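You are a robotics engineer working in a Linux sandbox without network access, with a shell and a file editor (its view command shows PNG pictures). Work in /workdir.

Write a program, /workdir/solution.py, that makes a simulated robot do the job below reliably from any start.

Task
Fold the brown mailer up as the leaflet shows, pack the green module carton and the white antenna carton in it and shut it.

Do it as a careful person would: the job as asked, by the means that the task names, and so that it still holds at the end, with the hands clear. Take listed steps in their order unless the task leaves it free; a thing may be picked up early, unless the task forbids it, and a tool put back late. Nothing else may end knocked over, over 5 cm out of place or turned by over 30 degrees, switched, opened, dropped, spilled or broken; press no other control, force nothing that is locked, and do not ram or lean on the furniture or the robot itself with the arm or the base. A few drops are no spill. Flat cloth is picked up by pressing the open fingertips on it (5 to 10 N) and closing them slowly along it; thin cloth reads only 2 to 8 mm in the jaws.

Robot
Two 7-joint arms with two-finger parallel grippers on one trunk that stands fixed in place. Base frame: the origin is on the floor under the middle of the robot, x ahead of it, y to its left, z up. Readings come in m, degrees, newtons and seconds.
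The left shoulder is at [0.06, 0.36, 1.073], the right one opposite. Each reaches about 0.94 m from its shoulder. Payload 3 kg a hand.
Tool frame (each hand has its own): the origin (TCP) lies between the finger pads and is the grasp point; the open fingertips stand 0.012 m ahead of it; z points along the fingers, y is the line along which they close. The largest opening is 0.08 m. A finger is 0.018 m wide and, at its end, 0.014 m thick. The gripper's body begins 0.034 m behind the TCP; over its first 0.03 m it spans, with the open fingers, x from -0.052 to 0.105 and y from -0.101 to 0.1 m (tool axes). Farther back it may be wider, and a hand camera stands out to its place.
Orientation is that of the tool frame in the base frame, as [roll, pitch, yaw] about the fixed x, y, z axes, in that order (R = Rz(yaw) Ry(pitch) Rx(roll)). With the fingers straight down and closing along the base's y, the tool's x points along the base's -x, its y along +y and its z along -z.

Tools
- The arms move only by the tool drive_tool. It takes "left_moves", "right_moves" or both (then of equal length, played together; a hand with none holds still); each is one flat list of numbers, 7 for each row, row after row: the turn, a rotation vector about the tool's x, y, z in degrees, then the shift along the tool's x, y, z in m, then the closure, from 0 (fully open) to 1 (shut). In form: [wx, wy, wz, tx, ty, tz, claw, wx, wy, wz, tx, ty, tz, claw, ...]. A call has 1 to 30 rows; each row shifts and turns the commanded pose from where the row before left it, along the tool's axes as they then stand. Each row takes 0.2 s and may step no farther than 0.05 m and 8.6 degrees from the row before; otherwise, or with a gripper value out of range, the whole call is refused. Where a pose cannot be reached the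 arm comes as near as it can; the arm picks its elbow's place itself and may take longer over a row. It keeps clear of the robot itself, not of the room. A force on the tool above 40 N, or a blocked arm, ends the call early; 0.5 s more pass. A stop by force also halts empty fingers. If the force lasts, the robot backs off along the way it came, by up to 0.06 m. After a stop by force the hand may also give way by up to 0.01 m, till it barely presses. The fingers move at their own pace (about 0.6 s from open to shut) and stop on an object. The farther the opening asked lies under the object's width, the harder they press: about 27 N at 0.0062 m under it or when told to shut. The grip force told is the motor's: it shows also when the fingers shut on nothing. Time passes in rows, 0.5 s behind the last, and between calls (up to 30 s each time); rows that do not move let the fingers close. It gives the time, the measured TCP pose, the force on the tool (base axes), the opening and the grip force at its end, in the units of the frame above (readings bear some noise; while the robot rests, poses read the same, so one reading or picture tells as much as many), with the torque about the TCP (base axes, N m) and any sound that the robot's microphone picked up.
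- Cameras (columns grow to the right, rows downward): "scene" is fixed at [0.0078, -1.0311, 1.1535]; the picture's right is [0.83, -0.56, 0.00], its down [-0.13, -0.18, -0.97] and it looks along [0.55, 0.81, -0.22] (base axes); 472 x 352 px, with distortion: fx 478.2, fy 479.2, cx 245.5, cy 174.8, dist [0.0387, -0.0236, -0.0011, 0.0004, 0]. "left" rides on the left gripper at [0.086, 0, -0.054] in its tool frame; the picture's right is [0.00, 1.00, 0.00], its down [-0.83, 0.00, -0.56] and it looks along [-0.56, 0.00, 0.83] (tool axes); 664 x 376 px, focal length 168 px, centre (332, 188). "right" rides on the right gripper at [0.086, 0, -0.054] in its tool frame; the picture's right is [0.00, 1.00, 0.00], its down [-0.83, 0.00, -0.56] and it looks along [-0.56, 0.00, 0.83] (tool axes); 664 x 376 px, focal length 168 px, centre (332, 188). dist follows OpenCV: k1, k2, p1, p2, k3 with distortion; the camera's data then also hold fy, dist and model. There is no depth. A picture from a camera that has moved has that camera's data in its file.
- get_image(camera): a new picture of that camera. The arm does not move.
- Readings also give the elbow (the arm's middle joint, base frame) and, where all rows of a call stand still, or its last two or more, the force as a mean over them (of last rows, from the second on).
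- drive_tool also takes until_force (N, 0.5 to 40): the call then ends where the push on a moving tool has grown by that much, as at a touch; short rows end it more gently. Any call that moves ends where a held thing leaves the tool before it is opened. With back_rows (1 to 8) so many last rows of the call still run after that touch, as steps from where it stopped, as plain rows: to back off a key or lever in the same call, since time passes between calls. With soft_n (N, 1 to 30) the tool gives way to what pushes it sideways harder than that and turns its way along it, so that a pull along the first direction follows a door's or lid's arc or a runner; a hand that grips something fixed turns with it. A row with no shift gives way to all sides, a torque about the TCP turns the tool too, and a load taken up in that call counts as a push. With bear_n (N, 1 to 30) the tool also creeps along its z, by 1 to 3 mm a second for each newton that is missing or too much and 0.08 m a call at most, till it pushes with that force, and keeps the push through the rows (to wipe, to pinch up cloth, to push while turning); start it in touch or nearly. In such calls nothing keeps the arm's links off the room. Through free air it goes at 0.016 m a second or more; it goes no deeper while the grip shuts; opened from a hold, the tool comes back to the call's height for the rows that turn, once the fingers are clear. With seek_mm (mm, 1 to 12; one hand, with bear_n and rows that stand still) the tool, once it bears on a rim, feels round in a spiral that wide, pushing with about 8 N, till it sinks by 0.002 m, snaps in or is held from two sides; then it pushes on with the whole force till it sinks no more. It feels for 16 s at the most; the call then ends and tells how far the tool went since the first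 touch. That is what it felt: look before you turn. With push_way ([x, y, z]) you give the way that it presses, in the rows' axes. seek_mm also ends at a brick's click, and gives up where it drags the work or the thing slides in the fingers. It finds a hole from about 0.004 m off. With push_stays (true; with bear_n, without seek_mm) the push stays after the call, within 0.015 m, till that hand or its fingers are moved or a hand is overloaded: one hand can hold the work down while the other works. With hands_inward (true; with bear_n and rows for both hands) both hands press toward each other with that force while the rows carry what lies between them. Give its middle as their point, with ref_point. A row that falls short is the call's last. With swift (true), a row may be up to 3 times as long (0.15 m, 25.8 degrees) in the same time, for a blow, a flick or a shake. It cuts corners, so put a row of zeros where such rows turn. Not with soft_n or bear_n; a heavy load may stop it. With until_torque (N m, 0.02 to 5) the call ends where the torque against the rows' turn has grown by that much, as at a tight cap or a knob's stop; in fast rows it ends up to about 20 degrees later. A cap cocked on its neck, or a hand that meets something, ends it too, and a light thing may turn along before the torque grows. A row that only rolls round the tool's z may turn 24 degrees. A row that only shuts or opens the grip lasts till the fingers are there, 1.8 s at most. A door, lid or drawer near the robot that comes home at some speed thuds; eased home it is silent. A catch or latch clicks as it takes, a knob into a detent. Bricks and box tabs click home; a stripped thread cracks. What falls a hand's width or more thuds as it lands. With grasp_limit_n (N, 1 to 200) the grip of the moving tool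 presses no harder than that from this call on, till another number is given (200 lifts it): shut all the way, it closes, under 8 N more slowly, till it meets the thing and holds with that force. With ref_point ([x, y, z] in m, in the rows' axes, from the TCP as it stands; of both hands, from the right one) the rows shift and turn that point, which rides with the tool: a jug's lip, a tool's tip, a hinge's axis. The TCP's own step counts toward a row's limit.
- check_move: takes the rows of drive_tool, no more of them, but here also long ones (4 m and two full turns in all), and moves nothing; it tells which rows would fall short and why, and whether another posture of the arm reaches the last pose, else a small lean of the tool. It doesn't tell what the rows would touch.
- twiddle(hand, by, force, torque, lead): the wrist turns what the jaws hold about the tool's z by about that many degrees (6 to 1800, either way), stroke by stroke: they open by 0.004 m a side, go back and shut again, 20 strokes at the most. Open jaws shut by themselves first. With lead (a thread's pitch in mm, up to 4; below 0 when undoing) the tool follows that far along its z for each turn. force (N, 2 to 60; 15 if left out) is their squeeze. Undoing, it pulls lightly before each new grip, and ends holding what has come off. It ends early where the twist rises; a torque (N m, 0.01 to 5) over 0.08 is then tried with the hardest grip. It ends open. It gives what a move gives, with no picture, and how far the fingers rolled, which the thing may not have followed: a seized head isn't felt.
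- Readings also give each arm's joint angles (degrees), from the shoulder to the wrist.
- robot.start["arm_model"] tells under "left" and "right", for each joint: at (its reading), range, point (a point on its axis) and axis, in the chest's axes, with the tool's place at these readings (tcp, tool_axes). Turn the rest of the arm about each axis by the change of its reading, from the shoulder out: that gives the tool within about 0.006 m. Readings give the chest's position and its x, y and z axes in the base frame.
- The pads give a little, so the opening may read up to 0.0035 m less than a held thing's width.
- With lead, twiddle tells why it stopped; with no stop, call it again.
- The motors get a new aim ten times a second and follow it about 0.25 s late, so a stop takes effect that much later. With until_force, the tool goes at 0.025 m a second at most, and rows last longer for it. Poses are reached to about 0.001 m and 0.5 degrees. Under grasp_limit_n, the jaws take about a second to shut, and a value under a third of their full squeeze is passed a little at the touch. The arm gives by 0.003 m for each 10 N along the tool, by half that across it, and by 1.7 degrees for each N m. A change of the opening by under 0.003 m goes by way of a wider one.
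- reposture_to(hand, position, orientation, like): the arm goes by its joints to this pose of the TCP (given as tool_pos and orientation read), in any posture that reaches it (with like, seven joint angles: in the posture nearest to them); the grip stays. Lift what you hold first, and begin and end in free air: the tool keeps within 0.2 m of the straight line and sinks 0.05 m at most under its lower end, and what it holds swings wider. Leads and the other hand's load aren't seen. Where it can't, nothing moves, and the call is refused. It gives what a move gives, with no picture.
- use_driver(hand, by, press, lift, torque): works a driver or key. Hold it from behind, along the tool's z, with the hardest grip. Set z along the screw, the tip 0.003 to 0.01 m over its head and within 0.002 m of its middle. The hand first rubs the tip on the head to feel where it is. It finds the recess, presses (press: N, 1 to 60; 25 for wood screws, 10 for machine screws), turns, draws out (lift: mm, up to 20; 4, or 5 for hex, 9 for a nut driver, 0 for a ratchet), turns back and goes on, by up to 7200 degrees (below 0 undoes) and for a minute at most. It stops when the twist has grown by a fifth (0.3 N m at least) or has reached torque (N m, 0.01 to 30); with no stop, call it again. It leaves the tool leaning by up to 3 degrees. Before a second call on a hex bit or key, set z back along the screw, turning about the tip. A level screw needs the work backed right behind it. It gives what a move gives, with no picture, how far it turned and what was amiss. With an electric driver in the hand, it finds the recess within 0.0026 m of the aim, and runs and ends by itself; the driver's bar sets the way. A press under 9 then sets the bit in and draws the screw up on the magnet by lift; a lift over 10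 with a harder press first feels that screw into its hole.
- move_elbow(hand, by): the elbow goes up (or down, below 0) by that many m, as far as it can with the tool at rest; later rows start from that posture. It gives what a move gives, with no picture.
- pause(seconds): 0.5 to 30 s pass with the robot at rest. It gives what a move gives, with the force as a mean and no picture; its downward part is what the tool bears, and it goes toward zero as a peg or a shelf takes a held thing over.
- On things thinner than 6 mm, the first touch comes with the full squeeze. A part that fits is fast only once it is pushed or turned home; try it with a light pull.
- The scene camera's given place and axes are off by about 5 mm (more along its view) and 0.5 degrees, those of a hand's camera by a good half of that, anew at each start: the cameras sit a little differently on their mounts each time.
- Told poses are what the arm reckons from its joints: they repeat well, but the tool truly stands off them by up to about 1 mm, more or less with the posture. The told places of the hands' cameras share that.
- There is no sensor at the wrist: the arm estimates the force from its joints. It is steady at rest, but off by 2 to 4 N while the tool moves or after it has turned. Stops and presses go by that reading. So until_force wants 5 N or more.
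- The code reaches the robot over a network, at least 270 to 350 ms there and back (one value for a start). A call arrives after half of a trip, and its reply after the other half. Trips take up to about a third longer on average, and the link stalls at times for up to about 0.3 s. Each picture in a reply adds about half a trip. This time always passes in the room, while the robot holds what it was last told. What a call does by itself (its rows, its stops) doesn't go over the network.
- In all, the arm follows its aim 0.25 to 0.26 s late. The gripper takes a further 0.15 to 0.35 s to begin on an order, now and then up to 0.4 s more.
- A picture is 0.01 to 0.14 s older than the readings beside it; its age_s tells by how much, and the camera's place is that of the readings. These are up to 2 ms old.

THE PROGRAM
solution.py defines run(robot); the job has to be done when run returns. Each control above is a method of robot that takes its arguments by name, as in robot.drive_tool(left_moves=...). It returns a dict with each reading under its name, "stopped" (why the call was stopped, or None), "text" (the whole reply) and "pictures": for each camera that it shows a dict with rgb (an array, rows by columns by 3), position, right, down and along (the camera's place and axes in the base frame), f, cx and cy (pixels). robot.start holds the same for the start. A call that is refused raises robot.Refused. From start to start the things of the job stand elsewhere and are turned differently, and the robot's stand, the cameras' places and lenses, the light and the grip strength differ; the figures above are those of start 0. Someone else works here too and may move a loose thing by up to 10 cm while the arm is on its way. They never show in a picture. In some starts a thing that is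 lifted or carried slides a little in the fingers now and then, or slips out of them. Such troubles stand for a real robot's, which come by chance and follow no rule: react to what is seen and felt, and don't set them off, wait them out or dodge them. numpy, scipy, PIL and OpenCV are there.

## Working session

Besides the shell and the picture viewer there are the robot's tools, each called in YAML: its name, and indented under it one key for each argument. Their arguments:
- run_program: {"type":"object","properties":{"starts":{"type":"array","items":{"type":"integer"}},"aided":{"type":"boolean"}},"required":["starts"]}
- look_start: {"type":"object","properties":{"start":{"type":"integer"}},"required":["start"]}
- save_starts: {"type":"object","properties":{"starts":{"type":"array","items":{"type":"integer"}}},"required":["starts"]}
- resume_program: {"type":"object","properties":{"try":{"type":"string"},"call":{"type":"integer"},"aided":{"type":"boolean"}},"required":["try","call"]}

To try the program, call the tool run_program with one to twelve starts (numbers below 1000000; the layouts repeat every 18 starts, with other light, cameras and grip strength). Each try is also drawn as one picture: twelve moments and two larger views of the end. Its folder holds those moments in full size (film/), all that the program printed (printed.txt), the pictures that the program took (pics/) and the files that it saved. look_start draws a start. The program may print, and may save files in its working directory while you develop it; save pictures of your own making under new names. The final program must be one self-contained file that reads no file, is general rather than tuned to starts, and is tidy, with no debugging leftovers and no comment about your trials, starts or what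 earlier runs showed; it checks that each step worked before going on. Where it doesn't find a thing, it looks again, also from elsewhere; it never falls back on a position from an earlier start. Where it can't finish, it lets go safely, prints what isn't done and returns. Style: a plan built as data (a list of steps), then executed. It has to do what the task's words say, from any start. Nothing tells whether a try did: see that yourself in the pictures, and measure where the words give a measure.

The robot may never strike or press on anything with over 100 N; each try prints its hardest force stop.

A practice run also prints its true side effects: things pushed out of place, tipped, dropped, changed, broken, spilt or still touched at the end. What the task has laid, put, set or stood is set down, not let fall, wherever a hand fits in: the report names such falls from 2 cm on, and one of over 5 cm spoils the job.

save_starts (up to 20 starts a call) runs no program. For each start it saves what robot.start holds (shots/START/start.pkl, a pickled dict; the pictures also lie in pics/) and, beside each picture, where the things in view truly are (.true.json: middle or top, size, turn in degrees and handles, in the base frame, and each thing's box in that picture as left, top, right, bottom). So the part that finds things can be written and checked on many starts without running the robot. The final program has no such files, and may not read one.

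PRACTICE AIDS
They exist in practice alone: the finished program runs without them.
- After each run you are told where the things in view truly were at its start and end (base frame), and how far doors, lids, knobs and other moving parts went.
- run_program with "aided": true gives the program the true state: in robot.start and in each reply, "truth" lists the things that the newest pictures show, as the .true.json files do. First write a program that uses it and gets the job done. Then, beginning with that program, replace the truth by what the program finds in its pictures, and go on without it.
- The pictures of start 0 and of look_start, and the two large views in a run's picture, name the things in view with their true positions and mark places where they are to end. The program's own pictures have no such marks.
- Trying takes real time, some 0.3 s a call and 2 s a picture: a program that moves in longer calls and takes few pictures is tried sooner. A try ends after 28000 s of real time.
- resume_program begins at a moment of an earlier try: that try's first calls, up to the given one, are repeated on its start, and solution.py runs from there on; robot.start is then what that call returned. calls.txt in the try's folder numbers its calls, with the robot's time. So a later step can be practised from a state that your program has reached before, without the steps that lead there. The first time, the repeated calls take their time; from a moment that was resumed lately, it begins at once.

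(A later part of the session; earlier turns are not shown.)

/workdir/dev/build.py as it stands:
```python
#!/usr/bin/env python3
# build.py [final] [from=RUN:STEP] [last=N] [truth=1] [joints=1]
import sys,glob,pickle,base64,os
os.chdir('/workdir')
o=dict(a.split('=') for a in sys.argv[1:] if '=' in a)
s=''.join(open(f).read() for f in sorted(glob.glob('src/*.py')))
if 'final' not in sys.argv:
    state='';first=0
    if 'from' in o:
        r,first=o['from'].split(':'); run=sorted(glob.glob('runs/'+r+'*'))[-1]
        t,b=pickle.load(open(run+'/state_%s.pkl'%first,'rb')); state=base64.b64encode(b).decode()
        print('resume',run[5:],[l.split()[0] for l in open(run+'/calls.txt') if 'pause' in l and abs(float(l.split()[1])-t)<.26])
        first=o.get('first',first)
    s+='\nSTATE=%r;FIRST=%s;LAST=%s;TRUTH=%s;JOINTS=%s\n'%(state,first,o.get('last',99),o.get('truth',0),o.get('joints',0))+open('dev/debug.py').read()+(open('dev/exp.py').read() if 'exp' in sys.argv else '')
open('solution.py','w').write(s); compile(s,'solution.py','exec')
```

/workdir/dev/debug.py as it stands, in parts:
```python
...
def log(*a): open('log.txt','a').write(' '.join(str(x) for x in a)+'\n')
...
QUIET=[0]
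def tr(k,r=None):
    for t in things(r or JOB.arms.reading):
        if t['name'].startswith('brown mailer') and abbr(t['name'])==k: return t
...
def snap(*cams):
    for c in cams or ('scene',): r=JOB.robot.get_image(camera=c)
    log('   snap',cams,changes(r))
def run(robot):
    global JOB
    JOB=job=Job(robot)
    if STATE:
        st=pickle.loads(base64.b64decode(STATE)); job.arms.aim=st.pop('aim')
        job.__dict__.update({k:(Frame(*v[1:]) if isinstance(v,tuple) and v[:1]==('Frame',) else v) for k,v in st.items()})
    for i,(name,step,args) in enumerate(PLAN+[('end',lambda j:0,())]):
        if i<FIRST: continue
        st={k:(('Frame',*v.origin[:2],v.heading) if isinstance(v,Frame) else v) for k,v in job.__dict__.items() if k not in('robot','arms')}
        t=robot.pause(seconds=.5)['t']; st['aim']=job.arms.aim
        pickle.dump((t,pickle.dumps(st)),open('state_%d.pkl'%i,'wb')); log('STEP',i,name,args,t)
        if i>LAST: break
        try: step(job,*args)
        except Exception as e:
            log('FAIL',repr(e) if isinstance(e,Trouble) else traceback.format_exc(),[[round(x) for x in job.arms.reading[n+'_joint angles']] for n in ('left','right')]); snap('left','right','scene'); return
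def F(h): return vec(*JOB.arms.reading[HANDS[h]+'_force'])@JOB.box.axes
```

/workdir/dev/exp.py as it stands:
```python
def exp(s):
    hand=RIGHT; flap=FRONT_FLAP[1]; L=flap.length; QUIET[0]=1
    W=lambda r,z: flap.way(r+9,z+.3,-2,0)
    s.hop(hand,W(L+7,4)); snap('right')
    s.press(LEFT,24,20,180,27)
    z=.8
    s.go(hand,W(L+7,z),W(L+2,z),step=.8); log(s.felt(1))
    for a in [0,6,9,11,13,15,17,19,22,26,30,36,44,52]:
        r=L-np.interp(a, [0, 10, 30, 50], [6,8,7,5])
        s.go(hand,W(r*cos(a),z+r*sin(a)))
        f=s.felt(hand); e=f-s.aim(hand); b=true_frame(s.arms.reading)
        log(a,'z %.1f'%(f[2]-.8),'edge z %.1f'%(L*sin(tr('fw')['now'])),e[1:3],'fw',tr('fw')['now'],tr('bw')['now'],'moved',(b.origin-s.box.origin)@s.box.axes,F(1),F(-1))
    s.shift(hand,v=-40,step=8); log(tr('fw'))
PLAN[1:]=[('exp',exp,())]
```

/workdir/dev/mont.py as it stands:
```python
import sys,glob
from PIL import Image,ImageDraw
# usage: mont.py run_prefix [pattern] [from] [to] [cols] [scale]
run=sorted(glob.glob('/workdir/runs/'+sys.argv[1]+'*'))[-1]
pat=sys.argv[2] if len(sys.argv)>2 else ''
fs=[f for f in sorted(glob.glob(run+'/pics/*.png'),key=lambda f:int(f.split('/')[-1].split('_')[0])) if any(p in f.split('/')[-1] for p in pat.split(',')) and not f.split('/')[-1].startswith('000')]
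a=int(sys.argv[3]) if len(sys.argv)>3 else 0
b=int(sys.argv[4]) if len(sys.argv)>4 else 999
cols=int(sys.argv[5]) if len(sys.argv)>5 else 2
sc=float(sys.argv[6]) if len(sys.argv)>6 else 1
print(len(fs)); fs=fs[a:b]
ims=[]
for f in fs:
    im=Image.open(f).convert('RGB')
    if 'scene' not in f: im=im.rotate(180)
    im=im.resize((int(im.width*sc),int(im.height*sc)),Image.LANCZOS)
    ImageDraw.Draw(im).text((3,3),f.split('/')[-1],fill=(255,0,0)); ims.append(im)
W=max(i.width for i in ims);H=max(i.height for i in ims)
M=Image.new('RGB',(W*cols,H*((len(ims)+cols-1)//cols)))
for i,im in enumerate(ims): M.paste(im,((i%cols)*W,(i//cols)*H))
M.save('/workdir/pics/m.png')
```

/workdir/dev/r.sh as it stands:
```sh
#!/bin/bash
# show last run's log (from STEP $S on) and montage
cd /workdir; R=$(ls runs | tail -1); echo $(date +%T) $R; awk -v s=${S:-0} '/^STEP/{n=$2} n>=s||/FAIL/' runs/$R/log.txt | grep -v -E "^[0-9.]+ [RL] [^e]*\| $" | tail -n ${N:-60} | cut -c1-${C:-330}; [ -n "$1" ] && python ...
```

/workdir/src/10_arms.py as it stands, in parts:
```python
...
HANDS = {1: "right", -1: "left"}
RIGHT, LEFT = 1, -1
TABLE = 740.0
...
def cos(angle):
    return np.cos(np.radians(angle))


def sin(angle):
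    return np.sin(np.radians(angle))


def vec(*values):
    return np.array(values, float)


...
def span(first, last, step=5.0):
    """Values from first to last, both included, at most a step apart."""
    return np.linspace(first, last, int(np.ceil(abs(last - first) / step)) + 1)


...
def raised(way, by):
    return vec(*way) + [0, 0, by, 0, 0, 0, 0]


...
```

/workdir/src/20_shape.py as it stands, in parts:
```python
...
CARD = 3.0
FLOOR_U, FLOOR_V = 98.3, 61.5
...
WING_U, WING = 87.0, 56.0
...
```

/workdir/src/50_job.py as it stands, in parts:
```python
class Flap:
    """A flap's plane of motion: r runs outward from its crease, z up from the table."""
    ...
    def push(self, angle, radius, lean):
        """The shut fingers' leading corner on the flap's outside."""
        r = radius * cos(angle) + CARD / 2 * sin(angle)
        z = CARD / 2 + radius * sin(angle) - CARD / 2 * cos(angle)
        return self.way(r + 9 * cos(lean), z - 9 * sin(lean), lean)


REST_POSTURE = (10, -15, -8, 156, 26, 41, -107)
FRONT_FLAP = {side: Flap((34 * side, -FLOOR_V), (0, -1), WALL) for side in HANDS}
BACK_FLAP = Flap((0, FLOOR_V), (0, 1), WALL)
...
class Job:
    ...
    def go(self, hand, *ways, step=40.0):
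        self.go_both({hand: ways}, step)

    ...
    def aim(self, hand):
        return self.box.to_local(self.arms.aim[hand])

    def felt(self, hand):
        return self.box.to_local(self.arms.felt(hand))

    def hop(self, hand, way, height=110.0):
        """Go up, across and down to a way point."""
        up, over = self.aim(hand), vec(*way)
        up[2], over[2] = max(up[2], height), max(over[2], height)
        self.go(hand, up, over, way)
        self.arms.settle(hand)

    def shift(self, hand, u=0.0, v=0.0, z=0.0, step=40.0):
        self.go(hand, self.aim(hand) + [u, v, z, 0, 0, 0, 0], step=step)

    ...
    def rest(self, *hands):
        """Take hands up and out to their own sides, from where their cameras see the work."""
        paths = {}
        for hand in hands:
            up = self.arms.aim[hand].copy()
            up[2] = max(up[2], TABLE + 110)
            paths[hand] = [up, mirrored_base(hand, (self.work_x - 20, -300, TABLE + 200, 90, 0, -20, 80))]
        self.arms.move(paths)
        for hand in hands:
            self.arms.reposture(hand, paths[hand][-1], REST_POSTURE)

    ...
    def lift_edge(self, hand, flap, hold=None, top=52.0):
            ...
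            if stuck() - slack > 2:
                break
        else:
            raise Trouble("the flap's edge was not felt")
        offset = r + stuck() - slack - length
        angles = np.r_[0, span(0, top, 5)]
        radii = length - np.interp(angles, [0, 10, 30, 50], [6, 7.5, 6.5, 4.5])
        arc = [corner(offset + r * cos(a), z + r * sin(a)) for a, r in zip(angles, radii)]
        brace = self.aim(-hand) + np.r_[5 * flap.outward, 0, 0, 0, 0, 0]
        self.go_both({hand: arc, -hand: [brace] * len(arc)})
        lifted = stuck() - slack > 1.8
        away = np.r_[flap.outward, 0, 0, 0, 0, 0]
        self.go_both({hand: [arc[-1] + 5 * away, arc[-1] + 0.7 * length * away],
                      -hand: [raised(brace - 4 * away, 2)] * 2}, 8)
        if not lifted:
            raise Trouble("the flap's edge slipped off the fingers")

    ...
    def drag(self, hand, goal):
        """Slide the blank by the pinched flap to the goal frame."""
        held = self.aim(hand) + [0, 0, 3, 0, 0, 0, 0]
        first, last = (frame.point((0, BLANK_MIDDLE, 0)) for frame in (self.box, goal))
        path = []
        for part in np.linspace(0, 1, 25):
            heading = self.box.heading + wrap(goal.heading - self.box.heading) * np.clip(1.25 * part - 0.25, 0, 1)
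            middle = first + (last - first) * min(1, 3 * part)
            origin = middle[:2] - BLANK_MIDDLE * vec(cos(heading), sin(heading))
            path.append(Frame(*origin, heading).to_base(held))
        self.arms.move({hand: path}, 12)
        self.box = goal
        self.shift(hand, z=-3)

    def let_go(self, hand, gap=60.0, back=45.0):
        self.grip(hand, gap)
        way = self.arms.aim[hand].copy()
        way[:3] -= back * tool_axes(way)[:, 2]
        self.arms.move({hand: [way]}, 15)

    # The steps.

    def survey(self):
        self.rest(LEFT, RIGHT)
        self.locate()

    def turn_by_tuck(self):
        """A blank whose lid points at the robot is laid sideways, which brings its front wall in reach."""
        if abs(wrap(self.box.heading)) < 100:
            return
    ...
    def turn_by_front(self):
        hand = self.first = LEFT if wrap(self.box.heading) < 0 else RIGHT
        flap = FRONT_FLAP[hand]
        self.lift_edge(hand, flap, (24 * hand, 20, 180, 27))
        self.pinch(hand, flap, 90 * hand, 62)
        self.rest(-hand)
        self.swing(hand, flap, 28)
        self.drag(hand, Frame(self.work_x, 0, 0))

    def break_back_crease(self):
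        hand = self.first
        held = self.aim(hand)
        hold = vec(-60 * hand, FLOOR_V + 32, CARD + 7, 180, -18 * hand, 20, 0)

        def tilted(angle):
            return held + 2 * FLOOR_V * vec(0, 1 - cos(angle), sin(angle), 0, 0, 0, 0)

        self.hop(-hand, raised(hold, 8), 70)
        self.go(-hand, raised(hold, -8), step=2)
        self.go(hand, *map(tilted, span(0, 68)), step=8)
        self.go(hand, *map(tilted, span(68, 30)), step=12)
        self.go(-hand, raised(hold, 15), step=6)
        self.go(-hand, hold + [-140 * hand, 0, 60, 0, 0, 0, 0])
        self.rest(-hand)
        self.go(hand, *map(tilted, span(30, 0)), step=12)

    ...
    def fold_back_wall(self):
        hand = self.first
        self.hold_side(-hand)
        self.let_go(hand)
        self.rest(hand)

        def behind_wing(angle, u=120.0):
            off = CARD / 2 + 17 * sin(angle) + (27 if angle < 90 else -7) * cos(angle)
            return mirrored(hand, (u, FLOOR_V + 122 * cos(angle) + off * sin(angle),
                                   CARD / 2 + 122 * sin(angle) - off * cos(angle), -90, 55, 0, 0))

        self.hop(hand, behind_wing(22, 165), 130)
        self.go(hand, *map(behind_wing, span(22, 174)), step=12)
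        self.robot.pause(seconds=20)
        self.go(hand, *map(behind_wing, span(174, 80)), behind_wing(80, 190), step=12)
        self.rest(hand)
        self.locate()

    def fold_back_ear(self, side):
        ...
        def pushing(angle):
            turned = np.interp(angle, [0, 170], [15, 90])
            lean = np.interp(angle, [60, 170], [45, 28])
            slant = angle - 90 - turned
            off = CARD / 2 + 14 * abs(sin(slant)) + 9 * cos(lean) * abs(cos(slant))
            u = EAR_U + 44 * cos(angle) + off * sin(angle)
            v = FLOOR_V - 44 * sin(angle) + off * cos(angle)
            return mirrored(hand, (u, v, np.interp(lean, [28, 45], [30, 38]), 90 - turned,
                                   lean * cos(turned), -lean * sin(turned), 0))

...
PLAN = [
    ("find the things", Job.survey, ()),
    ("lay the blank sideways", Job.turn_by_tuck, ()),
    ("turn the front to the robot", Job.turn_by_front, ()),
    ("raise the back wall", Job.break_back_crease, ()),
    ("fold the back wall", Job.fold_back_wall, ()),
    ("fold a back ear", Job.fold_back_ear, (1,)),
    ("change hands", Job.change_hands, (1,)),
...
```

resume_program:
  try: "018_start0"
  call: 7
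  aided: true

```text
start 0: the program ran to its end; ended at 176 s after 58 calls; force stops 1, the hardest at 40 N; side effects: trial box left inner is still touched; picture: runs/037_start0/film.png
truly, at the start (base frame, m): brown mailer middle [0.443, 0.05, 0.741], turned -77.0 degrees; green module carton middle [0.665, 0.307, 0.749], turned -151.0 degrees; brown mailer inside top [0.447, 0.051, 0.743], turned -77.0 degrees; white antenna carton middle [0.76, -0.343, 0.749], turned 175.0 degrees; brown mailer left lid wing middle [0.597, 0.201, 0.741], turned to 0.0 degrees (shut 90.0, open 0.0); brown mailer left back ear middle [0.503, 0.19, 0.741], turned to 0.0 degrees (shut 90.0, open 0.0); green test plug middle [0.609, -0.61, 0.746], turned 90.0 degrees; green test plug middle [0.609, -0.57, 0.746], turned 90.0 degrees; brown mailer lid middle [0.622, 0.093, 0.741], turned to -0.0 degrees (shut 90.0, open 0.0); brown mailer back wall middle [0.533, 0.072, 0.741], turned to -0.0 degrees (shut 90.0, open 0.0); brown mailer left outer wall middle [0.413, 0.176, 0.741], turned to 0.0 degrees (shut 90.0, open 0.0); yellow test plug middle [0.609, -0.55, 0.746], turned 90.0 degrees; brown mailer left wall top middle [0.404, 0.21, 0.741], turned to 0.0 degrees (shut 90.0, open 0.0); brown mailer left inner wall middle [0.396, 0.244, 0.741], turned to 0.0 degrees (shut 90.0, open 0.0); brown mailer tuck flap middle [0.708, 0.113, 0.741], turned to -0.0 degrees (shut 90.0, open 0.0); yellow test plug middle [0.609, -0.51, 0.746], turned 90.0 degrees
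truly, at the end (base frame, m): brown mailer middle [0.466, 0.015, 0.742], turned -94.0 degrees; green module carton middle [0.665, 0.307, 0.749], turned -151.0 degrees; brown mailer inside top [0.47, 0.015, 0.743], turned -94.0 degrees; white antenna carton middle [0.76, -0.343, 0.749], turned 175.0 degrees; brown mailer left wall top middle [0.478, 0.18, 0.742], turned to -0.1 degrees (shut 90.0, open 0.0); brown mailer left inner wall middle [0.48, 0.214, 0.741], turned to 0.1 degrees (shut 90.0, open 0.0); brown mailer right outer wall middle [0.457, -0.115, 0.742], turned to 0.2 degrees (shut 90.0, open 0.0); brown mailer left outer wall middle [0.475, 0.145, 0.742], turned to 0.0 degrees (shut 90.0, open 0.0); brown mailer right wall top middle [0.455, -0.149, 0.742], turned to -0.1 degrees (shut 90.0, open 0.0); brown mailer right back ear middle [0.547, -0.113, 0.753], turned to 0.1 degrees (shut 90.0, open 0.0); brown mailer left front ear middle [0.394, 0.143, 0.765], turned to -0.0 degrees (shut 90.0, open 0.0); brown mailer right inner wall middle [0.452, -0.184, 0.742], turned to -0.2 degrees (shut 90.0, open 0.0); brown mailer right front ear middle [0.377, -0.101, 0.765], turned to 0.3 degrees (shut 90.0, open 0.0); brown mailer left back ear middle [0.564, 0.131, 0.753], turned to 0.2 degrees (shut 90.0, open 0.0); brown mailer back wall middle [0.557, 0.009, 0.754], turned to 22.4 degrees (shut 90.0, open 0.0); brown mailer right lid wing middle [0.634, -0.107, 0.788], turned to 1.0 degrees (shut 90.0, open 0.0)
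truly, parts that move: brown mailer left lid wing turns from 90 (shut) to 0 (open) degrees: 0 at the start, 0 to 0.4 on the way, 0.4 at the end; brown mailer left back ear turns from 90 (shut) to 0 (open) degrees: 0 at the start, 0 to 0.3 on the way, 0.2 at the end; brown mailer lid turns from 90 (shut) to 0 (open) degrees: -0 at the start, -0.4 to 1.1 on the way, -0.4 at the end; brown mailer back wall turns from 90 (shut) to 0 (open) degrees: -0 at the start, -0 to 65.1 on the way, 22.4 at the end; brown mailer left outer wall turns from 90 (shut) to 0 (open) degrees: 0 at the start, 0 to 0.3 on the way, 0 at the end; brown mailer left wall top turns from 90 (shut) to 0 (open) degrees: 0 at the start, -0.5 to 0 on the way, -0.1 at the end; brown mailer left inner wall turns from 90 (shut) to 0 (open) degrees: 0 at the start, 0 to 0.5 on the way, 0.1 at the end; brown mailer tuck flap turns from 90 (shut) to 0 (open) degrees: -0 at the start, -0 to -0 on the way, -0 at the end
```

```bash
cd /workdir; S=3 dev/r.sh
```

```text
02:23:00 037_start0
STEP 3 raise the back wall () 66.3
70.7 L -60 94 18 -180 -18 20 0 | box=(472,0,741,0,0)
73.2 L -60 94 2 -180 -18 20 0 err [ 0.7 -0.1  5.1] | 
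79.8 R 34 15 155 90 0 0 0 w2.8 | box=(509,-1,799,1,66) bw=65 fw=25
82.5 R 34 -45 103 90 0 0 0 w2.8 | box=(480,0,773,0,30) bw=29 fw=59
91.9 R 34 -61 41 90 0 0 0 w2.8 | box=(471,-1,742,0,0) bw=25 fw=89
STEP 4 fold the back wall () 93.2
98.0 L -190 0 -1 -90 -22 0 66 err [0.4 0.6 7.1] | 
100.6 R 34 -61 41 90 0 0 60 | fw=62
102.0 R 34 -61 86 90 0 0 60 err [ 1.2 -0.   0.2] | fw=51
109.5 reposture 1 [ 0.3 -0.1  0.4  0.   0.2  0. ] [11, -15, -9, 155, 27, 42, -108]
124.5 R 120 17 117 -90 55 0 0 | bw=23
   pose [471.8  -1.1 740. ] -0.1 G=(665,307,749,-151,0) W=(760,-343,749,175,0) box=(472,-1,741,0,0) bw=23 fw=50 rfe=-1
STEP 5 fold a back ear (1,) 163.8
174.8 R 70 22 32 13 7 -32 0 err [25.8 -9.4  2.7 14.7  9.   0.1] | box=(466,15,742,-4,0)
FAIL Trouble('stopped in row 7 (left hand): the force on the tool passed its limit at 40 N (the readings are from after the stop); the commanded pose is now the measured one') [[21, 25, 2, 141, 74, 20, -139], [75, 32, -35, 132, 159, 14, -136]]
   snap ('left', 'right', 'scene') 
```

```bash
cd /workdir; awk '/STEP 4/,/STEP 5/' runs/037*/log.txt | cut -c1-200; ls runs/037*/film
```

```text
STEP 4 fold the back wall () 93.2
95.8 L -190 0 14 -90 -22 0 66 | 
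98.0 L -190 0 -1 -90 -22 0 66 err [0.4 0.6 7.1] | 
100.6 R 34 -61 41 90 0 0 60 | fw=62
102.0 R 34 -61 86 90 0 0 60 err [ 1.2 -0.   0.2] | fw=51
104.7 R 300 -20 200 90 20 0 80 | 
109.5 reposture 1 [ 0.3 -0.1  0.4  0.   0.2  0. ] [11, -15, -9, 155, 27, 42, -108]
116.5 R 165 187 54 -90 55 0 0 | 
117.7 R 165 187 17 -90 55 0 0 | 
124.5 R 120 17 117 -90 55 0 0 | bw=23
127.5 R 120 -59 24 -90 55 0 0 | 
154.7 R 190 105 118 -90 55 0 0 | 
161.2 R 300 -20 200 90 20 0 80 | 
   pose [471.8  -1.1 740. ] -0.1 G=(665,307,749,-151,0) W=(760,-343,749,175,0) box=(472,-1,741,0,0) bw=23 fw=50 rfe=-1
STEP 5 fold a back ear (1,) 163.8
00_7s.png
01_20s.png
02_31s.png
03_42s.png
04_56s.png
05_71s.png
06_92s.png
07_105s.png
08_124s.png
09_161s.png
10_173s.png
11_176s.png
```

View /workdir/runs/037_start0/film.png

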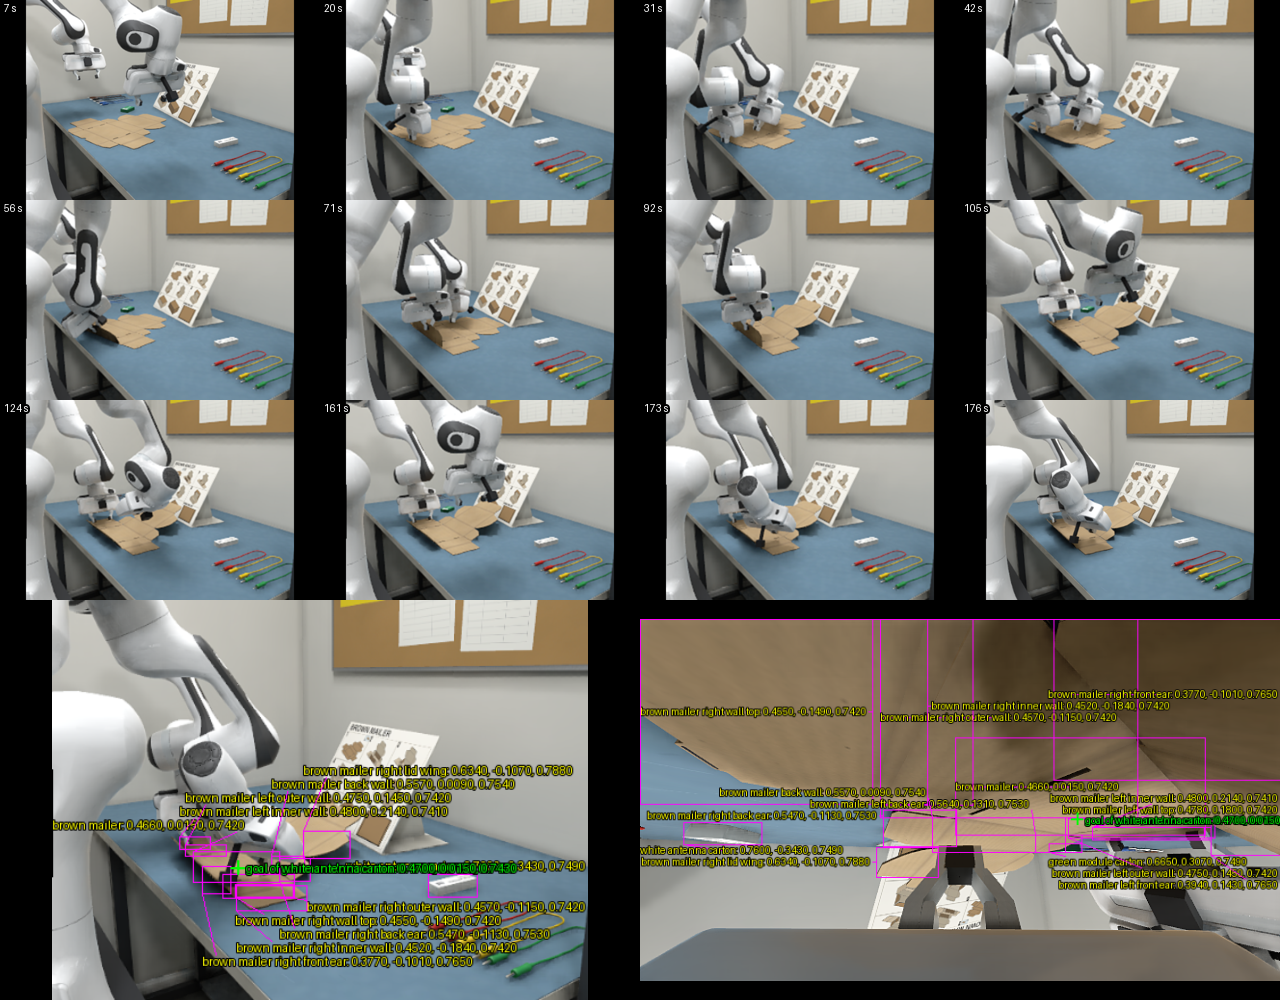

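```bash
cd /workdir
python3 - <<'E'
p='src/50_job.py'; s=open(p).read()
s=s.replace("span(0, 68)","span(0, 92)").replace("span(68, 30)","span(92, 42)").replace("span(30, 0)","span(42, 0)")
s=s.replace("angle, u=120.0","angle, u=116.0").replace("behind_wing(22, 165)","behind_wing(26, 165)")
s=s.replace("        self.go(hand, *map(behind_wing, span(22, 174)), step=12)\n","        for a,b in ((26,55),(55,75),(75,110),(110,150),(150,165),(165,174)):\n            self.go(hand, *map(behind_wing, span(a, b)), step=12)\n        snap()\n")
a=s.index("            turned = np.interp(angle, [0, 170]"); b=s.index("            slant =")
s=s[:a]+'''            turned = np.interp(angle, [0, 40, 60, 90], [10, 22, 42, 90])
            lean = np.interp(turned, [10, 25, 42, 65, 90], [42, 32, 21, 13, 10])
'''+s[b:]
s=s.replace("[28, 45], [30, 38]","[10, 42], [28, 36]")
a=s.index('    ("fold a back ear", Job.fold_back_ear, (1,))')
s=s[:a]+'''    ("fold the front wall", Job.fold_front_wall, (1,)),
    ("fold a back ear", Job.fold_back_ear, (1,)),
    ("fold a front ear", Job.fold_front_ear, (1,)),
    ("change hands", Job.change_hands, (1,)),
    ("fold a back ear", Job.fold_back_ear, (-1,)),
    ("fold a front ear", Job.fold_front_ear, (-1,)),
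]


'''
open(p,'w').write(s)
E
python3 dev/build.py from=037:3 last=7
```

```text
resume 037_start0 ['32']
```

resume_program:
  try: "037_start0"
  call: 32
  aided: true

```text
start 0: the program ran to its end; ended at 85 s after 9 calls; force stops 0; side effects: trial box front is still touched; trial box back is still touched; picture: runs/038_start0/film.png
truly, at the start (base frame, m): brown mailer middle [0.443, 0.05, 0.741], turned -77.0 degrees; green module carton middle [0.665, 0.307, 0.749], turned -151.0 degrees; brown mailer inside top [0.447, 0.051, 0.743], turned -77.0 degrees; white antenna carton middle [0.76, -0.343, 0.749], turned 175.0 degrees; brown mailer left lid wing middle [0.597, 0.201, 0.741], turned to 0.0 degrees (shut 90.0, open 0.0); brown mailer left back ear middle [0.503, 0.19, 0.741], turned to 0.0 degrees (shut 90.0, open 0.0); green test plug middle [0.609, -0.61, 0.746], turned 90.0 degrees; green test plug middle [0.609, -0.57, 0.746], turned 90.0 degrees; brown mailer lid middle [0.622, 0.093, 0.741], turned to -0.0 degrees (shut 90.0, open 0.0); brown mailer back wall middle [0.533, 0.072, 0.741], turned to -0.0 degrees (shut 90.0, open 0.0); brown mailer left outer wall middle [0.413, 0.176, 0.741], turned to 0.0 degrees (shut 90.0, open 0.0); yellow test plug middle [0.609, -0.55, 0.746], turned 90.0 degrees; brown mailer left wall top middle [0.404, 0.21, 0.741], turned to 0.0 degrees (shut 90.0, open 0.0); brown mailer left inner wall middle [0.396, 0.244, 0.741], turned to 0.0 degrees (shut 90.0, open 0.0); brown mailer tuck flap middle [0.708, 0.113, 0.741], turned to -0.0 degrees (shut 90.0, open 0.0); yellow test plug middle [0.609, -0.51, 0.746], turned 90.0 degrees
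truly, at the end (base frame, m): brown mailer middle [0.515, -0.001, 0.8], turned -89.0 degrees; brown mailer inside top [0.518, -0.001, 0.797], turned -89.0 degrees; white antenna carton middle [0.76, -0.343, 0.749], turned 175.0 degrees; brown mailer front wall middle [0.497, -0.001, 0.89], turned to 19.2 degrees (shut 90.0, open 0.0); brown mailer left back ear middle [0.563, 0.122, 0.742], turned to 0.3 degrees (shut 90.0, open 0.0); brown mailer back wall middle [0.566, -0.001, 0.742], turned to 71.6 degrees (shut 90.0, open 0.0); brown mailer right front ear middle [0.498, -0.124, 0.889], turned to 0.0 degrees (shut 90.0, open 0.0); brown mailer left outer wall middle [0.514, 0.129, 0.8], turned to 0.3 degrees (shut 90.0, open 0.0); brown mailer left lid wing middle [0.657, 0.111, 0.742], turned to 0.4 degrees (shut 90.0, open 0.0); brown mailer lid middle [0.657, 0.0, 0.742], turned to 0.9 degrees (shut 90.0, open 0.0); brown mailer left wall top middle [0.514, 0.164, 0.8], turned to -0.0 degrees (shut 90.0, open 0.0); brown mailer right outer wall middle [0.517, -0.131, 0.8], turned to 0.2 degrees (shut 90.0, open 0.0); brown mailer left inner wall middle [0.513, 0.198, 0.8], turned to -0.0 degrees (shut 90.0, open 0.0); brown mailer left front ear middle [0.495, 0.121, 0.889], turned to -0.0 degrees (shut 90.0, open 0.0); brown mailer right wall top middle [0.517, -0.166, 0.8], turned to 0.0 degrees (shut 90.0, open 0.0); brown mailer right back ear middle [0.566, -0.123, 0.742], turned to 0.3 degrees (shut 90.0, open 0.0)
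truly, parts that move: brown mailer left lid wing turns from 90 (shut) to 0 (open) degrees: 0 at the start, 0 to 0.4 on the way, 0.4 at the end; brown mailer left back ear turns from 90 (shut) to 0 (open) degrees: 0 at the start, 0 to 0.3 on the way, 0.3 at the end; brown mailer lid turns from 90 (shut) to 0 (open) degrees: -0 at the start, -0 to 0.9 on the way, 0.9 at the end; brown mailer back wall turns from 90 (shut) to 0 (open) degrees: -0 at the start, -0 to 71.6 on the way, 71.6 at the end; brown mailer left outer wall turns from 90 (shut) to 0 (open) degrees: 0 at the start, 0 to 0.3 on the way, 0.3 at the end; brown mailer left wall top turns from 90 (shut) to 0 (open) degrees: 0 at the start, 0 to 0 on the way, -0 at the end; brown mailer left inner wall turns from 90 (shut) to 0 (open) degrees: 0 at the start, 0 to 0 on the way, -0 at the end; brown mailer tuck flap turns from 90 (shut) to 0 (open) degrees: -0 at the start, -0 to -0 on the way, -0 at the end
```

```bash
cd /workdir; S=3 dev/r.sh
```

```text
02:26:48 038_start0
STEP 3 raise the back wall () 68.9
73.1 L -60 94 18 -180 -18 20 0 | G=(665,307,749,-151,0) W=(760,-343,749,175,0) box=(472,0,741,0,0) fw=89
75.7 L -60 94 2 -180 -18 20 0 err [ 0.  -0.8  5.4] | 
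82.5 R 34 20 157 90 0 0 0 w2.8 | box=(511,-1,799,1,68) bw=68 fw=23
83.9 R 34 66 164 90 0 0 0 err [  1.2 -38.6  -5.2] w2.8 | box=(515,-1,800,1,72) bw=72 fw=19
FAIL Trouble('right hand out of reach, approached as far as the arm can: row 3 (row 3: the arm would meet the other arm; short by 0.005 m and 0.0 degrees)') [[23, 42, 3, 106, 32, 48, -180], [-22, 25, 60, 126, -32, 45, -32]]
   snap ('left', 'right', 'scene') 
```

```bash
cd /workdir; python3 - <<'E'
p='src/50_job.py'; s=open(p).read()
s=s.replace("Flap((34 * side","Flap((58 * side").replace("(24 * hand, 20, 180, 27)","(48 * hand, 20, 180, 27)")
s=s.replace("vec(-60 * hand, FLOOR_V + 32, CARD + 7, 180, -18 * hand, 20, 0)","vec(-60 * hand, FLOOR_V + 32, CARD + 6, 180, -21 * hand, 21, 0)").replace("raised(hold, -8)","raised(hold, -9)")
s=s.replace("return held + 2 * FLOOR_V * vec(0, 1 - cos(angle), sin(angle), 0, 0, 0, 0)","return held + [0, 2 * FLOOR_V * (1 - cos(angle)), 2 * FLOOR_V * sin(angle), 0, 0, 0, 0]").replace("span(0, 92)","span(0, 88)").replace("span(92, 42)","span(88, 42)")
open(p,'w').write(s)
E
python3 dev/build.py from=018:1 last=7
```

```text
resume 018_start0 ['7']
```

resume_program:
  try: "018_start0"
  call: 7
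  aided: true

```text
start 0: the program ran to its end; ended at 40 s after 20 calls; force stops 1, the hardest at 40 N; side effects: trial box is still touched; picture: runs/039_start0/film.png
truly, at the start (base frame, m): brown mailer middle [0.443, 0.05, 0.741], turned -77.0 degrees; green module carton middle [0.665, 0.307, 0.749], turned -151.0 degrees; brown mailer inside top [0.447, 0.051, 0.743], turned -77.0 degrees; white antenna carton middle [0.76, -0.343, 0.749], turned 175.0 degrees; brown mailer left lid wing middle [0.597, 0.201, 0.741], turned to 0.0 degrees (shut 90.0, open 0.0); brown mailer left back ear middle [0.503, 0.19, 0.741], turned to 0.0 degrees (shut 90.0, open 0.0); green test plug middle [0.609, -0.61, 0.746], turned 90.0 degrees; green test plug middle [0.609, -0.57, 0.746], turned 90.0 degrees; brown mailer lid middle [0.622, 0.093, 0.741], turned to -0.0 degrees (shut 90.0, open 0.0); brown mailer back wall middle [0.533, 0.072, 0.741], turned to -0.0 degrees (shut 90.0, open 0.0); brown mailer left outer wall middle [0.413, 0.176, 0.741], turned to 0.0 degrees (shut 90.0, open 0.0); yellow test plug middle [0.609, -0.55, 0.746], turned 90.0 degrees; brown mailer left wall top middle [0.404, 0.21, 0.741], turned to 0.0 degrees (shut 90.0, open 0.0); brown mailer left inner wall middle [0.396, 0.244, 0.741], turned to 0.0 degrees (shut 90.0, open 0.0); brown mailer tuck flap middle [0.708, 0.113, 0.741], turned to -0.0 degrees (shut 90.0, open 0.0); yellow test plug middle [0.609, -0.51, 0.746], turned 90.0 degrees
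truly, at the end (base frame, m): brown mailer middle [0.445, 0.05, 0.741], turned -76.0 degrees; brown mailer inside top [0.449, 0.051, 0.743], turned -76.0 degrees; white antenna carton middle [0.76, -0.343, 0.749], turned 175.0 degrees; brown mailer front wall middle [0.355, 0.028, 0.742], turned to 0.1 degrees (shut 90.0, open 0.0); brown mailer right front ear middle [0.385, -0.09, 0.742], turned to 0.0 degrees (shut 90.0, open 0.0); brown mailer right outer wall middle [0.476, -0.076, 0.742], turned to 0.0 degrees (shut 90.0, open 0.0); brown mailer back wall middle [0.536, 0.072, 0.741], turned to -0.0 degrees (shut 90.0, open 0.0); brown mailer right back ear middle [0.563, -0.047, 0.742], turned to 0.1 degrees (shut 90.0, open 0.0); brown mailer right wall top middle [0.484, -0.11, 0.742], turned to 0.0 degrees (shut 90.0, open 0.0); brown mailer right inner wall middle [0.492, -0.143, 0.742], turned to 0.0 degrees (shut 90.0, open 0.0); brown mailer lid middle [0.624, 0.094, 0.742], turned to 0.1 degrees (shut 90.0, open 0.0); brown mailer right lid wing middle [0.652, -0.013, 0.742], turned to 0.0 degrees (shut 90.0, open 0.0); brown mailer left outer wall middle [0.414, 0.177, 0.742], turned to 0.0 degrees (shut 90.0, open 0.0); brown mailer left front ear middle [0.327, 0.148, 0.742], turned to -0.0 degrees (shut 90.0, open 0.0); brown mailer left back ear middle [0.505, 0.191, 0.742], turned to 0.0 degrees (shut 90.0, open 0.0); brown mailer left wall top middle [0.406, 0.21, 0.742], turned to -0.0 degrees (shut 90.0, open 0.0)
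truly, parts that move: brown mailer left lid wing turns from 90 (shut) to 0 (open) degrees: 0 at the start, 0 to 0 on the way, 0 at the end; brown mailer left back ear turns from 90 (shut) to 0 (open) degrees: 0 at the start, 0 to 0 on the way, 0 at the end; brown mailer lid turns from 90 (shut) to 0 (open) degrees: -0 at the start, -0 to 0.1 on the way, 0.1 at the end; brown mailer back wall turns from 90 (shut) to 0 (open) degrees: -0 at the start, -0 to -0 on the way, -0 at the end; brown mailer left outer wall turns from 90 (shut) to 0 (open) degrees: 0 at the start, 0 to 0 on the way, 0 at the end; brown mailer left wall top turns from 90 (shut) to 0 (open) degrees: 0 at the start, 0 to 0 on the way, -0 at the end; brown mailer left inner wall turns from 90 (shut) to 0 (open) degrees: 0 at the start, 0 to 0 on the way, -0 at the end; brown mailer tuck flap turns from 90 (shut) to 0 (open) degrees: -0 at the start, -0 to -0 on the way, -0 at the end
```

```bash
cd /workdir; S=3 dev/r.sh
```

```text
02:28:04 039_start0
FAIL Trouble('stopped in row 6 (left hand): the force on the tool passed its limit at 40 N (the readings are from after the stop); the commanded pose is now the measured one') [[30, 39, 6, 111, 21, 50, -148], [16, 26, 26, 146, -38, 16, 64]]
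```

```bash
cd /workdir; tail -5 runs/039*/log.txt | cut -c1-200; python3 - <<'E'
p='src/50_job.py'; s=open(p).read()
s=s.replace('''    # The steps.
''','''    def recover(self):
        """Let go of everything, draw back and look again."""
        for hand in HANDS:
            if self.arms.aim[hand][2] < TABLE + 190:
                self.let_go(hand, max(self.arms.aim[hand][6], 20))
        self.rest(LEFT, RIGHT)
        self.locate()

    # The steps.
''')
s=s.replace("np.r_[5 * flap.outward","np.r_[4 * flap.outward").replace("brace - 4 * away","brace - 3 * away")
open(p,'w').write(s)
p='dev/debug.py'; s=open(p).read()
a=s.index("        try: step(job,*args)"); b=s.index("def F(h)")
s=s[:a]+'''        for attempt in range(4):
            try: step(job,*args); break
            except Exception as e:
                log('FAIL',repr(e)[:150] if isinstance(e,Trouble) else traceback.format_exc(),[[round(x) for x in job.arms.reading[n+'_joint angles']] for n in ('left','right')]); snap('left','right','scene')
                if 'lift_edge' not in traceback.format_exc() or attempt==3 or not isinstance(e,Trouble): return
                job.recover()
'''+s[b:]
open(p,'w').write(s)
E
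python3 dev/build.py from=018:1 last=7
```

```text
36.0 R 58 -132 1 0 0 2 0 err [-0.3 -1.3 -0.3] | 
37.0 R 58 -131 1 0 0 2 0 err [-0.3 -2.4 -0.3] | 
38.9 R 58 -107 47 0 0 2 0 err [ -0.1 -24.7 -39.4] L 48 15 -1 -180 0 27 0 err [0.3 5.  9.1] w14.0 | box=(445,50,741,14,0)
FAIL Trouble('stopped in row 6 (left hand): the force on the tool passed its limit at 40 N (the readings are from after the stop); the commanded pose is now the measured one') [[30, 39, 6, 111, 21, 50
   snap ('left', 'right', 'scene') 
resume 018_start0 ['7']
```

resume_program:
  try: "018_start0"
  call: 7
  aided: true

```text
start 0: the program ran to its end; ended at 98 s after 38 calls; force stops 1, the hardest at 40 N; side effects: trial box front is still touched; picture: runs/040_start0/film.png
truly, at the start (base frame, m): brown mailer middle [0.443, 0.05, 0.741], turned -77.0 degrees; green module carton middle [0.665, 0.307, 0.749], turned -151.0 degrees; brown mailer inside top [0.447, 0.051, 0.743], turned -77.0 degrees; white antenna carton middle [0.76, -0.343, 0.749], turned 175.0 degrees; brown mailer left lid wing middle [0.597, 0.201, 0.741], turned to 0.0 degrees (shut 90.0, open 0.0); brown mailer left back ear middle [0.503, 0.19, 0.741], turned to 0.0 degrees (shut 90.0, open 0.0); green test plug middle [0.609, -0.61, 0.746], turned 90.0 degrees; green test plug middle [0.609, -0.57, 0.746], turned 90.0 degrees; brown mailer lid middle [0.622, 0.093, 0.741], turned to -0.0 degrees (shut 90.0, open 0.0); brown mailer back wall middle [0.533, 0.072, 0.741], turned to -0.0 degrees (shut 90.0, open 0.0); brown mailer left outer wall middle [0.413, 0.176, 0.741], turned to 0.0 degrees (shut 90.0, open 0.0); yellow test plug middle [0.609, -0.55, 0.746], turned 90.0 degrees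; brown mailer left wall top middle [0.404, 0.21, 0.741], turned to 0.0 degrees (shut 90.0, open 0.0); brown mailer left inner wall middle [0.396, 0.244, 0.741], turned to 0.0 degrees (shut 90.0, open 0.0); brown mailer tuck flap middle [0.708, 0.113, 0.741], turned to -0.0 degrees (shut 90.0, open 0.0); yellow test plug middle [0.609, -0.51, 0.746], turned 90.0 degrees
truly, at the end (base frame, m): brown mailer middle [0.472, -0.002, 0.742], turned -90.0 degrees; green module carton middle [0.665, 0.307, 0.749], turned -151.0 degrees; brown mailer inside top [0.476, -0.002, 0.743], turned -90.0 degrees; white antenna carton middle [0.76, -0.343, 0.749], turned 175.0 degrees; brown mailer front wall middle [0.41, -0.002, 0.773], turned to 88.5 degrees (shut 90.0, open 0.0); brown mailer right front ear middle [0.41, -0.125, 0.772], turned to 0.0 degrees (shut 90.0, open 0.0); brown mailer right outer wall middle [0.472, -0.132, 0.742], turned to 0.3 degrees (shut 90.0, open 0.0); brown mailer right wall top middle [0.473, -0.167, 0.742], turned to -0.0 degrees (shut 90.0, open 0.0); brown mailer back wall middle [0.56, -0.002, 0.759], turned to 34.0 degrees (shut 90.0, open 0.0); brown mailer right inner wall middle [0.473, -0.201, 0.742], turned to -0.0 degrees (shut 90.0, open 0.0); brown mailer right back ear middle [0.559, -0.124, 0.758], turned to 0.3 degrees (shut 90.0, open 0.0); brown mailer left front ear middle [0.409, 0.12, 0.772], turned to -0.0 degrees (shut 90.0, open 0.0); brown mailer left outer wall middle [0.472, 0.128, 0.742], turned to 0.2 degrees (shut 90.0, open 0.0); brown mailer lid middle [0.636, -0.001, 0.81], turned to 0.3 degrees (shut 90.0, open 0.0); brown mailer right lid wing middle [0.637, -0.112, 0.811], turned to 0.2 degrees (shut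 90.0, open 0.0); brown mailer left inner wall middle [0.471, 0.197, 0.742], turned to -0.0 degrees (shut 90.0, open 0.0)
truly, parts that move: brown mailer left lid wing turns from 90 (shut) to 0 (open) degrees: 0 at the start, 0 to 0.4 on the way, 0.4 at the end; brown mailer left back ear turns from 90 (shut) to 0 (open) degrees: 0 at the start, 0 to 0.3 on the way, 0.3 at the end; brown mailer lid turns from 90 (shut) to 0 (open) degrees: -0 at the start, -0 to 0.8 on the way, 0.3 at the end; brown mailer back wall turns from 90 (shut) to 0 (open) degrees: -0 at the start, -0 to 85.8 on the way, 34 at the end; brown mailer left outer wall turns from 90 (shut) to 0 (open) degrees: 0 at the start, 0 to 0.8 on the way, 0.2 at the end; brown mailer left wall top turns from 90 (shut) to 0 (open) degrees: 0 at the start, 0 to 0 on the way, -0 at the end; brown mailer left inner wall turns from 90 (shut) to 0 (open) degrees: 0 at the start, 0 to 0 on the way, -0 at the end; brown mailer tuck flap turns from 90 (shut) to 0 (open) degrees: -0 at the start, -0 to -0 on the way, -0 at the end
```

```bash
cd /workdir; S=3 dev/r.sh
```

```text
02:31:32 040_start0
STEP 3 raise the back wall () 67.0
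71.2 L -60 94 17 -180 -21 21 0 | box=(471,-1,741,0,0)
73.8 L -60 94 0 -180 -21 21 0 err [-0.4 -0.4  7.9] | 
80.6 R 58 21 158 90 0 0 0 w2.8 | box=(512,-2,799,1,69) bw=68 fw=23
82.8 R 58 57 164 90 0 0 0 err [-0.1  0.2  1.3] w2.9 | box=(530,-2,803,1,86) bw=86 fw=6
85.8 R 58 -30 124 90 0 0 0 w2.8 | box=(487,-2,782,1,41) bw=41 fw=49
96.1 R 58 -61 41 90 0 0 0 err [0.7 0.8 2.2] w2.8 | box=(472,-2,742,0,0) bw=34 fw=89
FAIL Trouble('stopped in row 10 (right hand): the force on the tool passed its limit at 40 N (the readings are from after the stop); the commanded pose is  [[14, -15, -11, 156, 26, 41, -108], [-12, 30, 46, 140, -52, 27, -13]]
   snap ('left', 'right', 'scene') 
```

```bash
cd /workdir; python3 - <<'E'
p='src/50_job.py'; s=open(p).read()
s=s.replace("span(42, 0)), step=12)\n","span(42, 3)), step=12)\n        self.go(hand, tilted(0.5), step=1.5)\n")
s=s.replace("self.shift(hand, z=-3)","self.shift(hand, z=-3, step=1.5)")
open(p,'w').write(s)
E
python3 dev/build.py from=040:3 last=7
```

```text
resume 040_start0 ['33']
```

resume_program:
  try: "040_start0"
  call: 33
  aided: true

```text
start 0: the program ran to its end; ended at 188 s after 40 calls; force stops 1, the hardest at 44 N; side effects: trial box front is still touched; trial box left inner is still touched; picture: runs/041_start0/film.png
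truly, at the start (base frame, m): brown mailer middle [0.443, 0.05, 0.741], turned -77.0 degrees; green module carton middle [0.665, 0.307, 0.749], turned -151.0 degrees; brown mailer inside top [0.447, 0.051, 0.743], turned -77.0 degrees; white antenna carton middle [0.76, -0.343, 0.749], turned 175.0 degrees; brown mailer left lid wing middle [0.597, 0.201, 0.741], turned to 0.0 degrees (shut 90.0, open 0.0); brown mailer left back ear middle [0.503, 0.19, 0.741], turned to 0.0 degrees (shut 90.0, open 0.0); green test plug middle [0.609, -0.61, 0.746], turned 90.0 degrees; green test plug middle [0.609, -0.57, 0.746], turned 90.0 degrees; brown mailer lid middle [0.622, 0.093, 0.741], turned to -0.0 degrees (shut 90.0, open 0.0); brown mailer back wall middle [0.533, 0.072, 0.741], turned to -0.0 degrees (shut 90.0, open 0.0); brown mailer left outer wall middle [0.413, 0.176, 0.741], turned to 0.0 degrees (shut 90.0, open 0.0); yellow test plug middle [0.609, -0.55, 0.746], turned 90.0 degrees; brown mailer left wall top middle [0.404, 0.21, 0.741], turned to 0.0 degrees (shut 90.0, open 0.0); brown mailer left inner wall middle [0.396, 0.244, 0.741], turned to 0.0 degrees (shut 90.0, open 0.0); brown mailer tuck flap middle [0.708, 0.113, 0.741], turned to -0.0 degrees (shut 90.0, open 0.0); yellow test plug middle [0.609, -0.51, 0.746], turned 90.0 degrees
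truly, at the end (base frame, m): brown mailer middle [0.473, -0.003, 0.741], turned -91.0 degrees; green module carton middle [0.665, 0.307, 0.749], turned -151.0 degrees; brown mailer inside top [0.477, -0.004, 0.743], turned -91.0 degrees; white antenna carton middle [0.76, -0.343, 0.749], turned 175.0 degrees; brown mailer left inner wall middle [0.477, 0.196, 0.741], turned to 0.3 degrees (shut 90.0, open 0.0); brown mailer left wall top middle [0.477, 0.161, 0.742], turned to -0.3 degrees (shut 90.0, open 0.0); brown mailer front wall middle [0.435, -0.003, 0.762], turned to 139.1 degrees (shut 90.0, open 0.0); brown mailer right front ear middle [0.43, -0.125, 0.764], turned to -6.4 degrees (shut 90.0, open 0.0); brown mailer left outer wall middle [0.476, 0.127, 0.742], turned to 0.0 degrees (shut 90.0, open 0.0); brown mailer left front ear middle [0.435, 0.12, 0.764], turned to -6.4 degrees (shut 90.0, open 0.0); brown mailer right outer wall middle [0.471, -0.133, 0.742], turned to 0.0 degrees (shut 90.0, open 0.0); brown mailer left back ear middle [0.556, 0.117, 0.765], turned to -1.1 degrees (shut 90.0, open 0.0); brown mailer right wall top middle [0.47, -0.168, 0.742], turned to 0.0 degrees (shut 90.0, open 0.0); brown mailer back wall middle [0.554, -0.005, 0.766], turned to 51.9 degrees (shut 90.0, open 0.0); brown mailer right back ear middle [0.551, -0.127, 0.765], turned to -1.2 degrees (shut 90.0, open 0.0); brown mailer right inner wall middle [0.469, -0.203, 0.742], turned to 0.0 degrees (shut 90.0, open 0.0)
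truly, parts that move: brown mailer left lid wing turns from 90 (shut) to 0 (open) degrees: 0 at the start, 0 to 0.4 on the way, 0.4 at the end; brown mailer left back ear turns from 90 (shut) to 0 (open) degrees: 0 at the start, -2.9 to 0.2 on the way, -1.1 at the end; brown mailer lid turns from 90 (shut) to 0 (open) degrees: -0 at the start, -0.6 to 1.2 on the way, -0.6 at the end; brown mailer back wall turns from 90 (shut) to 0 (open) degrees: -0 at the start, -0 to 85.8 on the way, 51.9 at the end; brown mailer left outer wall turns from 90 (shut) to 0 (open) degrees: 0 at the start, -0.4 to 2.2 on the way, 0 at the end; brown mailer left wall top turns from 90 (shut) to 0 (open) degrees: 0 at the start, -0.5 to 3.1 on the way, -0.3 at the end; brown mailer left inner wall turns from 90 (shut) to 0 (open) degrees: 0 at the start, 0 to 3.2 on the way, 0.3 at the end; brown mailer tuck flap turns from 90 (shut) to 0 (open) degrees: -0 at the start, -0 to -0 on the way, -0 at the end
```

```bash
cd /workdir; S=4 dev/r.sh
```

```text
02:37:01 041_start0
STEP 4 fold the back wall () 101.2
106.0 L -190 0 -1 -90 -22 0 66 err [-0.2  0.5  6.9] | 
107.8 R 58 -61 42 90 0 0 60 | fw=61
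109.2 R 58 -61 87 90 0 0 60 | fw=50
116.6 reposture 1 [-0.6 -0.1 -0.3 -0.1 -0.  -0.2] [11, -15, -8, 155, 28, 42, -108]
127.5 R 116 157 84 -90 55 0 0 | box=(473,-2,756,0,6) bw=43 liw=2 low=2 lwt=2 rlw=3
130.2 R 116 117 113 -90 55 0 0 | box=(472,-1,759,0,7) bw=64 rlw=7
133.2 R 116 38 123 -90 55 0 0 | box=(472,-1,763,0,8) rlw=10
135.8 R 116 -36 76 -90 55 0 0 | box=(463,-3,756,-3,6) lbe=-3 rlw=48
137.4 R 116 -53 45 -90 55 0 0 | box=(463,-4,742,-3,0) liw=0 low=0 lwt=0 rlw=63
138.8 R 116 -59 24 -90 55 0 0 | lbe=-1 rlw=35
   snap () 
166.6 R 190 105 118 -90 55 0 0 | rlw=22
173.0 R 300 -20 200 90 20 0 80 | bw=51
   pose [463.3  -3.6 740. ] -2.7 G=(665,307,749,-151,0) W=(760,-343,749,175,0) box=(463,-4,742,-3,0) bw=51 fw=50 l=-1 lbe=-1 rlw=22
STEP 5 fold the front wall (1,) 175.7
186.8 R 58 -19 11 0 0 -8 0 err [-0.6 -5.8 21.6 -0.1  0.3 -1.6] | box=(473,-3,741,-1,0) fw=138 lfe=-5 rfe=-5
FAIL Trouble('stopped in row 28 (right hand): the force on the tool passed its limit at 44 N (the readings are from after the stop); the commanded pose is  [[21, 25, 2, 140, 74, 20, -138], [-114, -25, 159, 144, 14, 6, 36]]
   snap ('left', 'right', 'scene') 
```

```bash
cd /workdir
sed -i 's/REST_POSTURE = .*/REST_POSTURE = (10, 10, 0, 135, 28, 38, -105)/; s/(self.work_x - 20, -300, TABLE + 200, 90, 0, -20, 80)/(540, -300, TABLE + 170, 90, 0, -20, 80)/; s/< TABLE + 190/< TABLE + 160/' src/50_job.py
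cat > dev/exp.py <<'E'
def exp(s):
    hand=RIGHT; QUIET[0]=1
    s.rest(hand)
    P=lambda angle: FRONT_FLAP[hand].push(angle, 55, np.interp(angle, [70, 172], [27, 8]))
    s.hop(hand,P(35)); snap('right'); last=35
    def st(): return 'fw',tr('fw')['now'],'ear',(tr('rfe') or tr('lfe'))['now']
    for top,hold in [(110,0),(110,0),(110,0),(110,0),(110,10),(110,20),(110,60),(110,120),(120,0),(130,0),(138,0),(144,0),(150,0),(150,30),(150,60)]:
        s.go(hand,*map(P,span(last,top)),step=6)
        o=[top,hold,*st(),F(1),(s.felt(1)-s.aim(1))[1:3]]
        while hold>0: s.robot.pause(seconds=min(hold,30)); hold-=30
        last=45; s.go(hand,*map(P,span(top,last)),step=6)
        log(*o,'rest',*st())
    s.arms.reading=s.robot.pause(seconds=30); log(*st())
PLAN[5:]=[('exp',exp,())]
E
python3 dev/build.py from=041:5 exp
```

```text
resume 041_start0 ['68']
```

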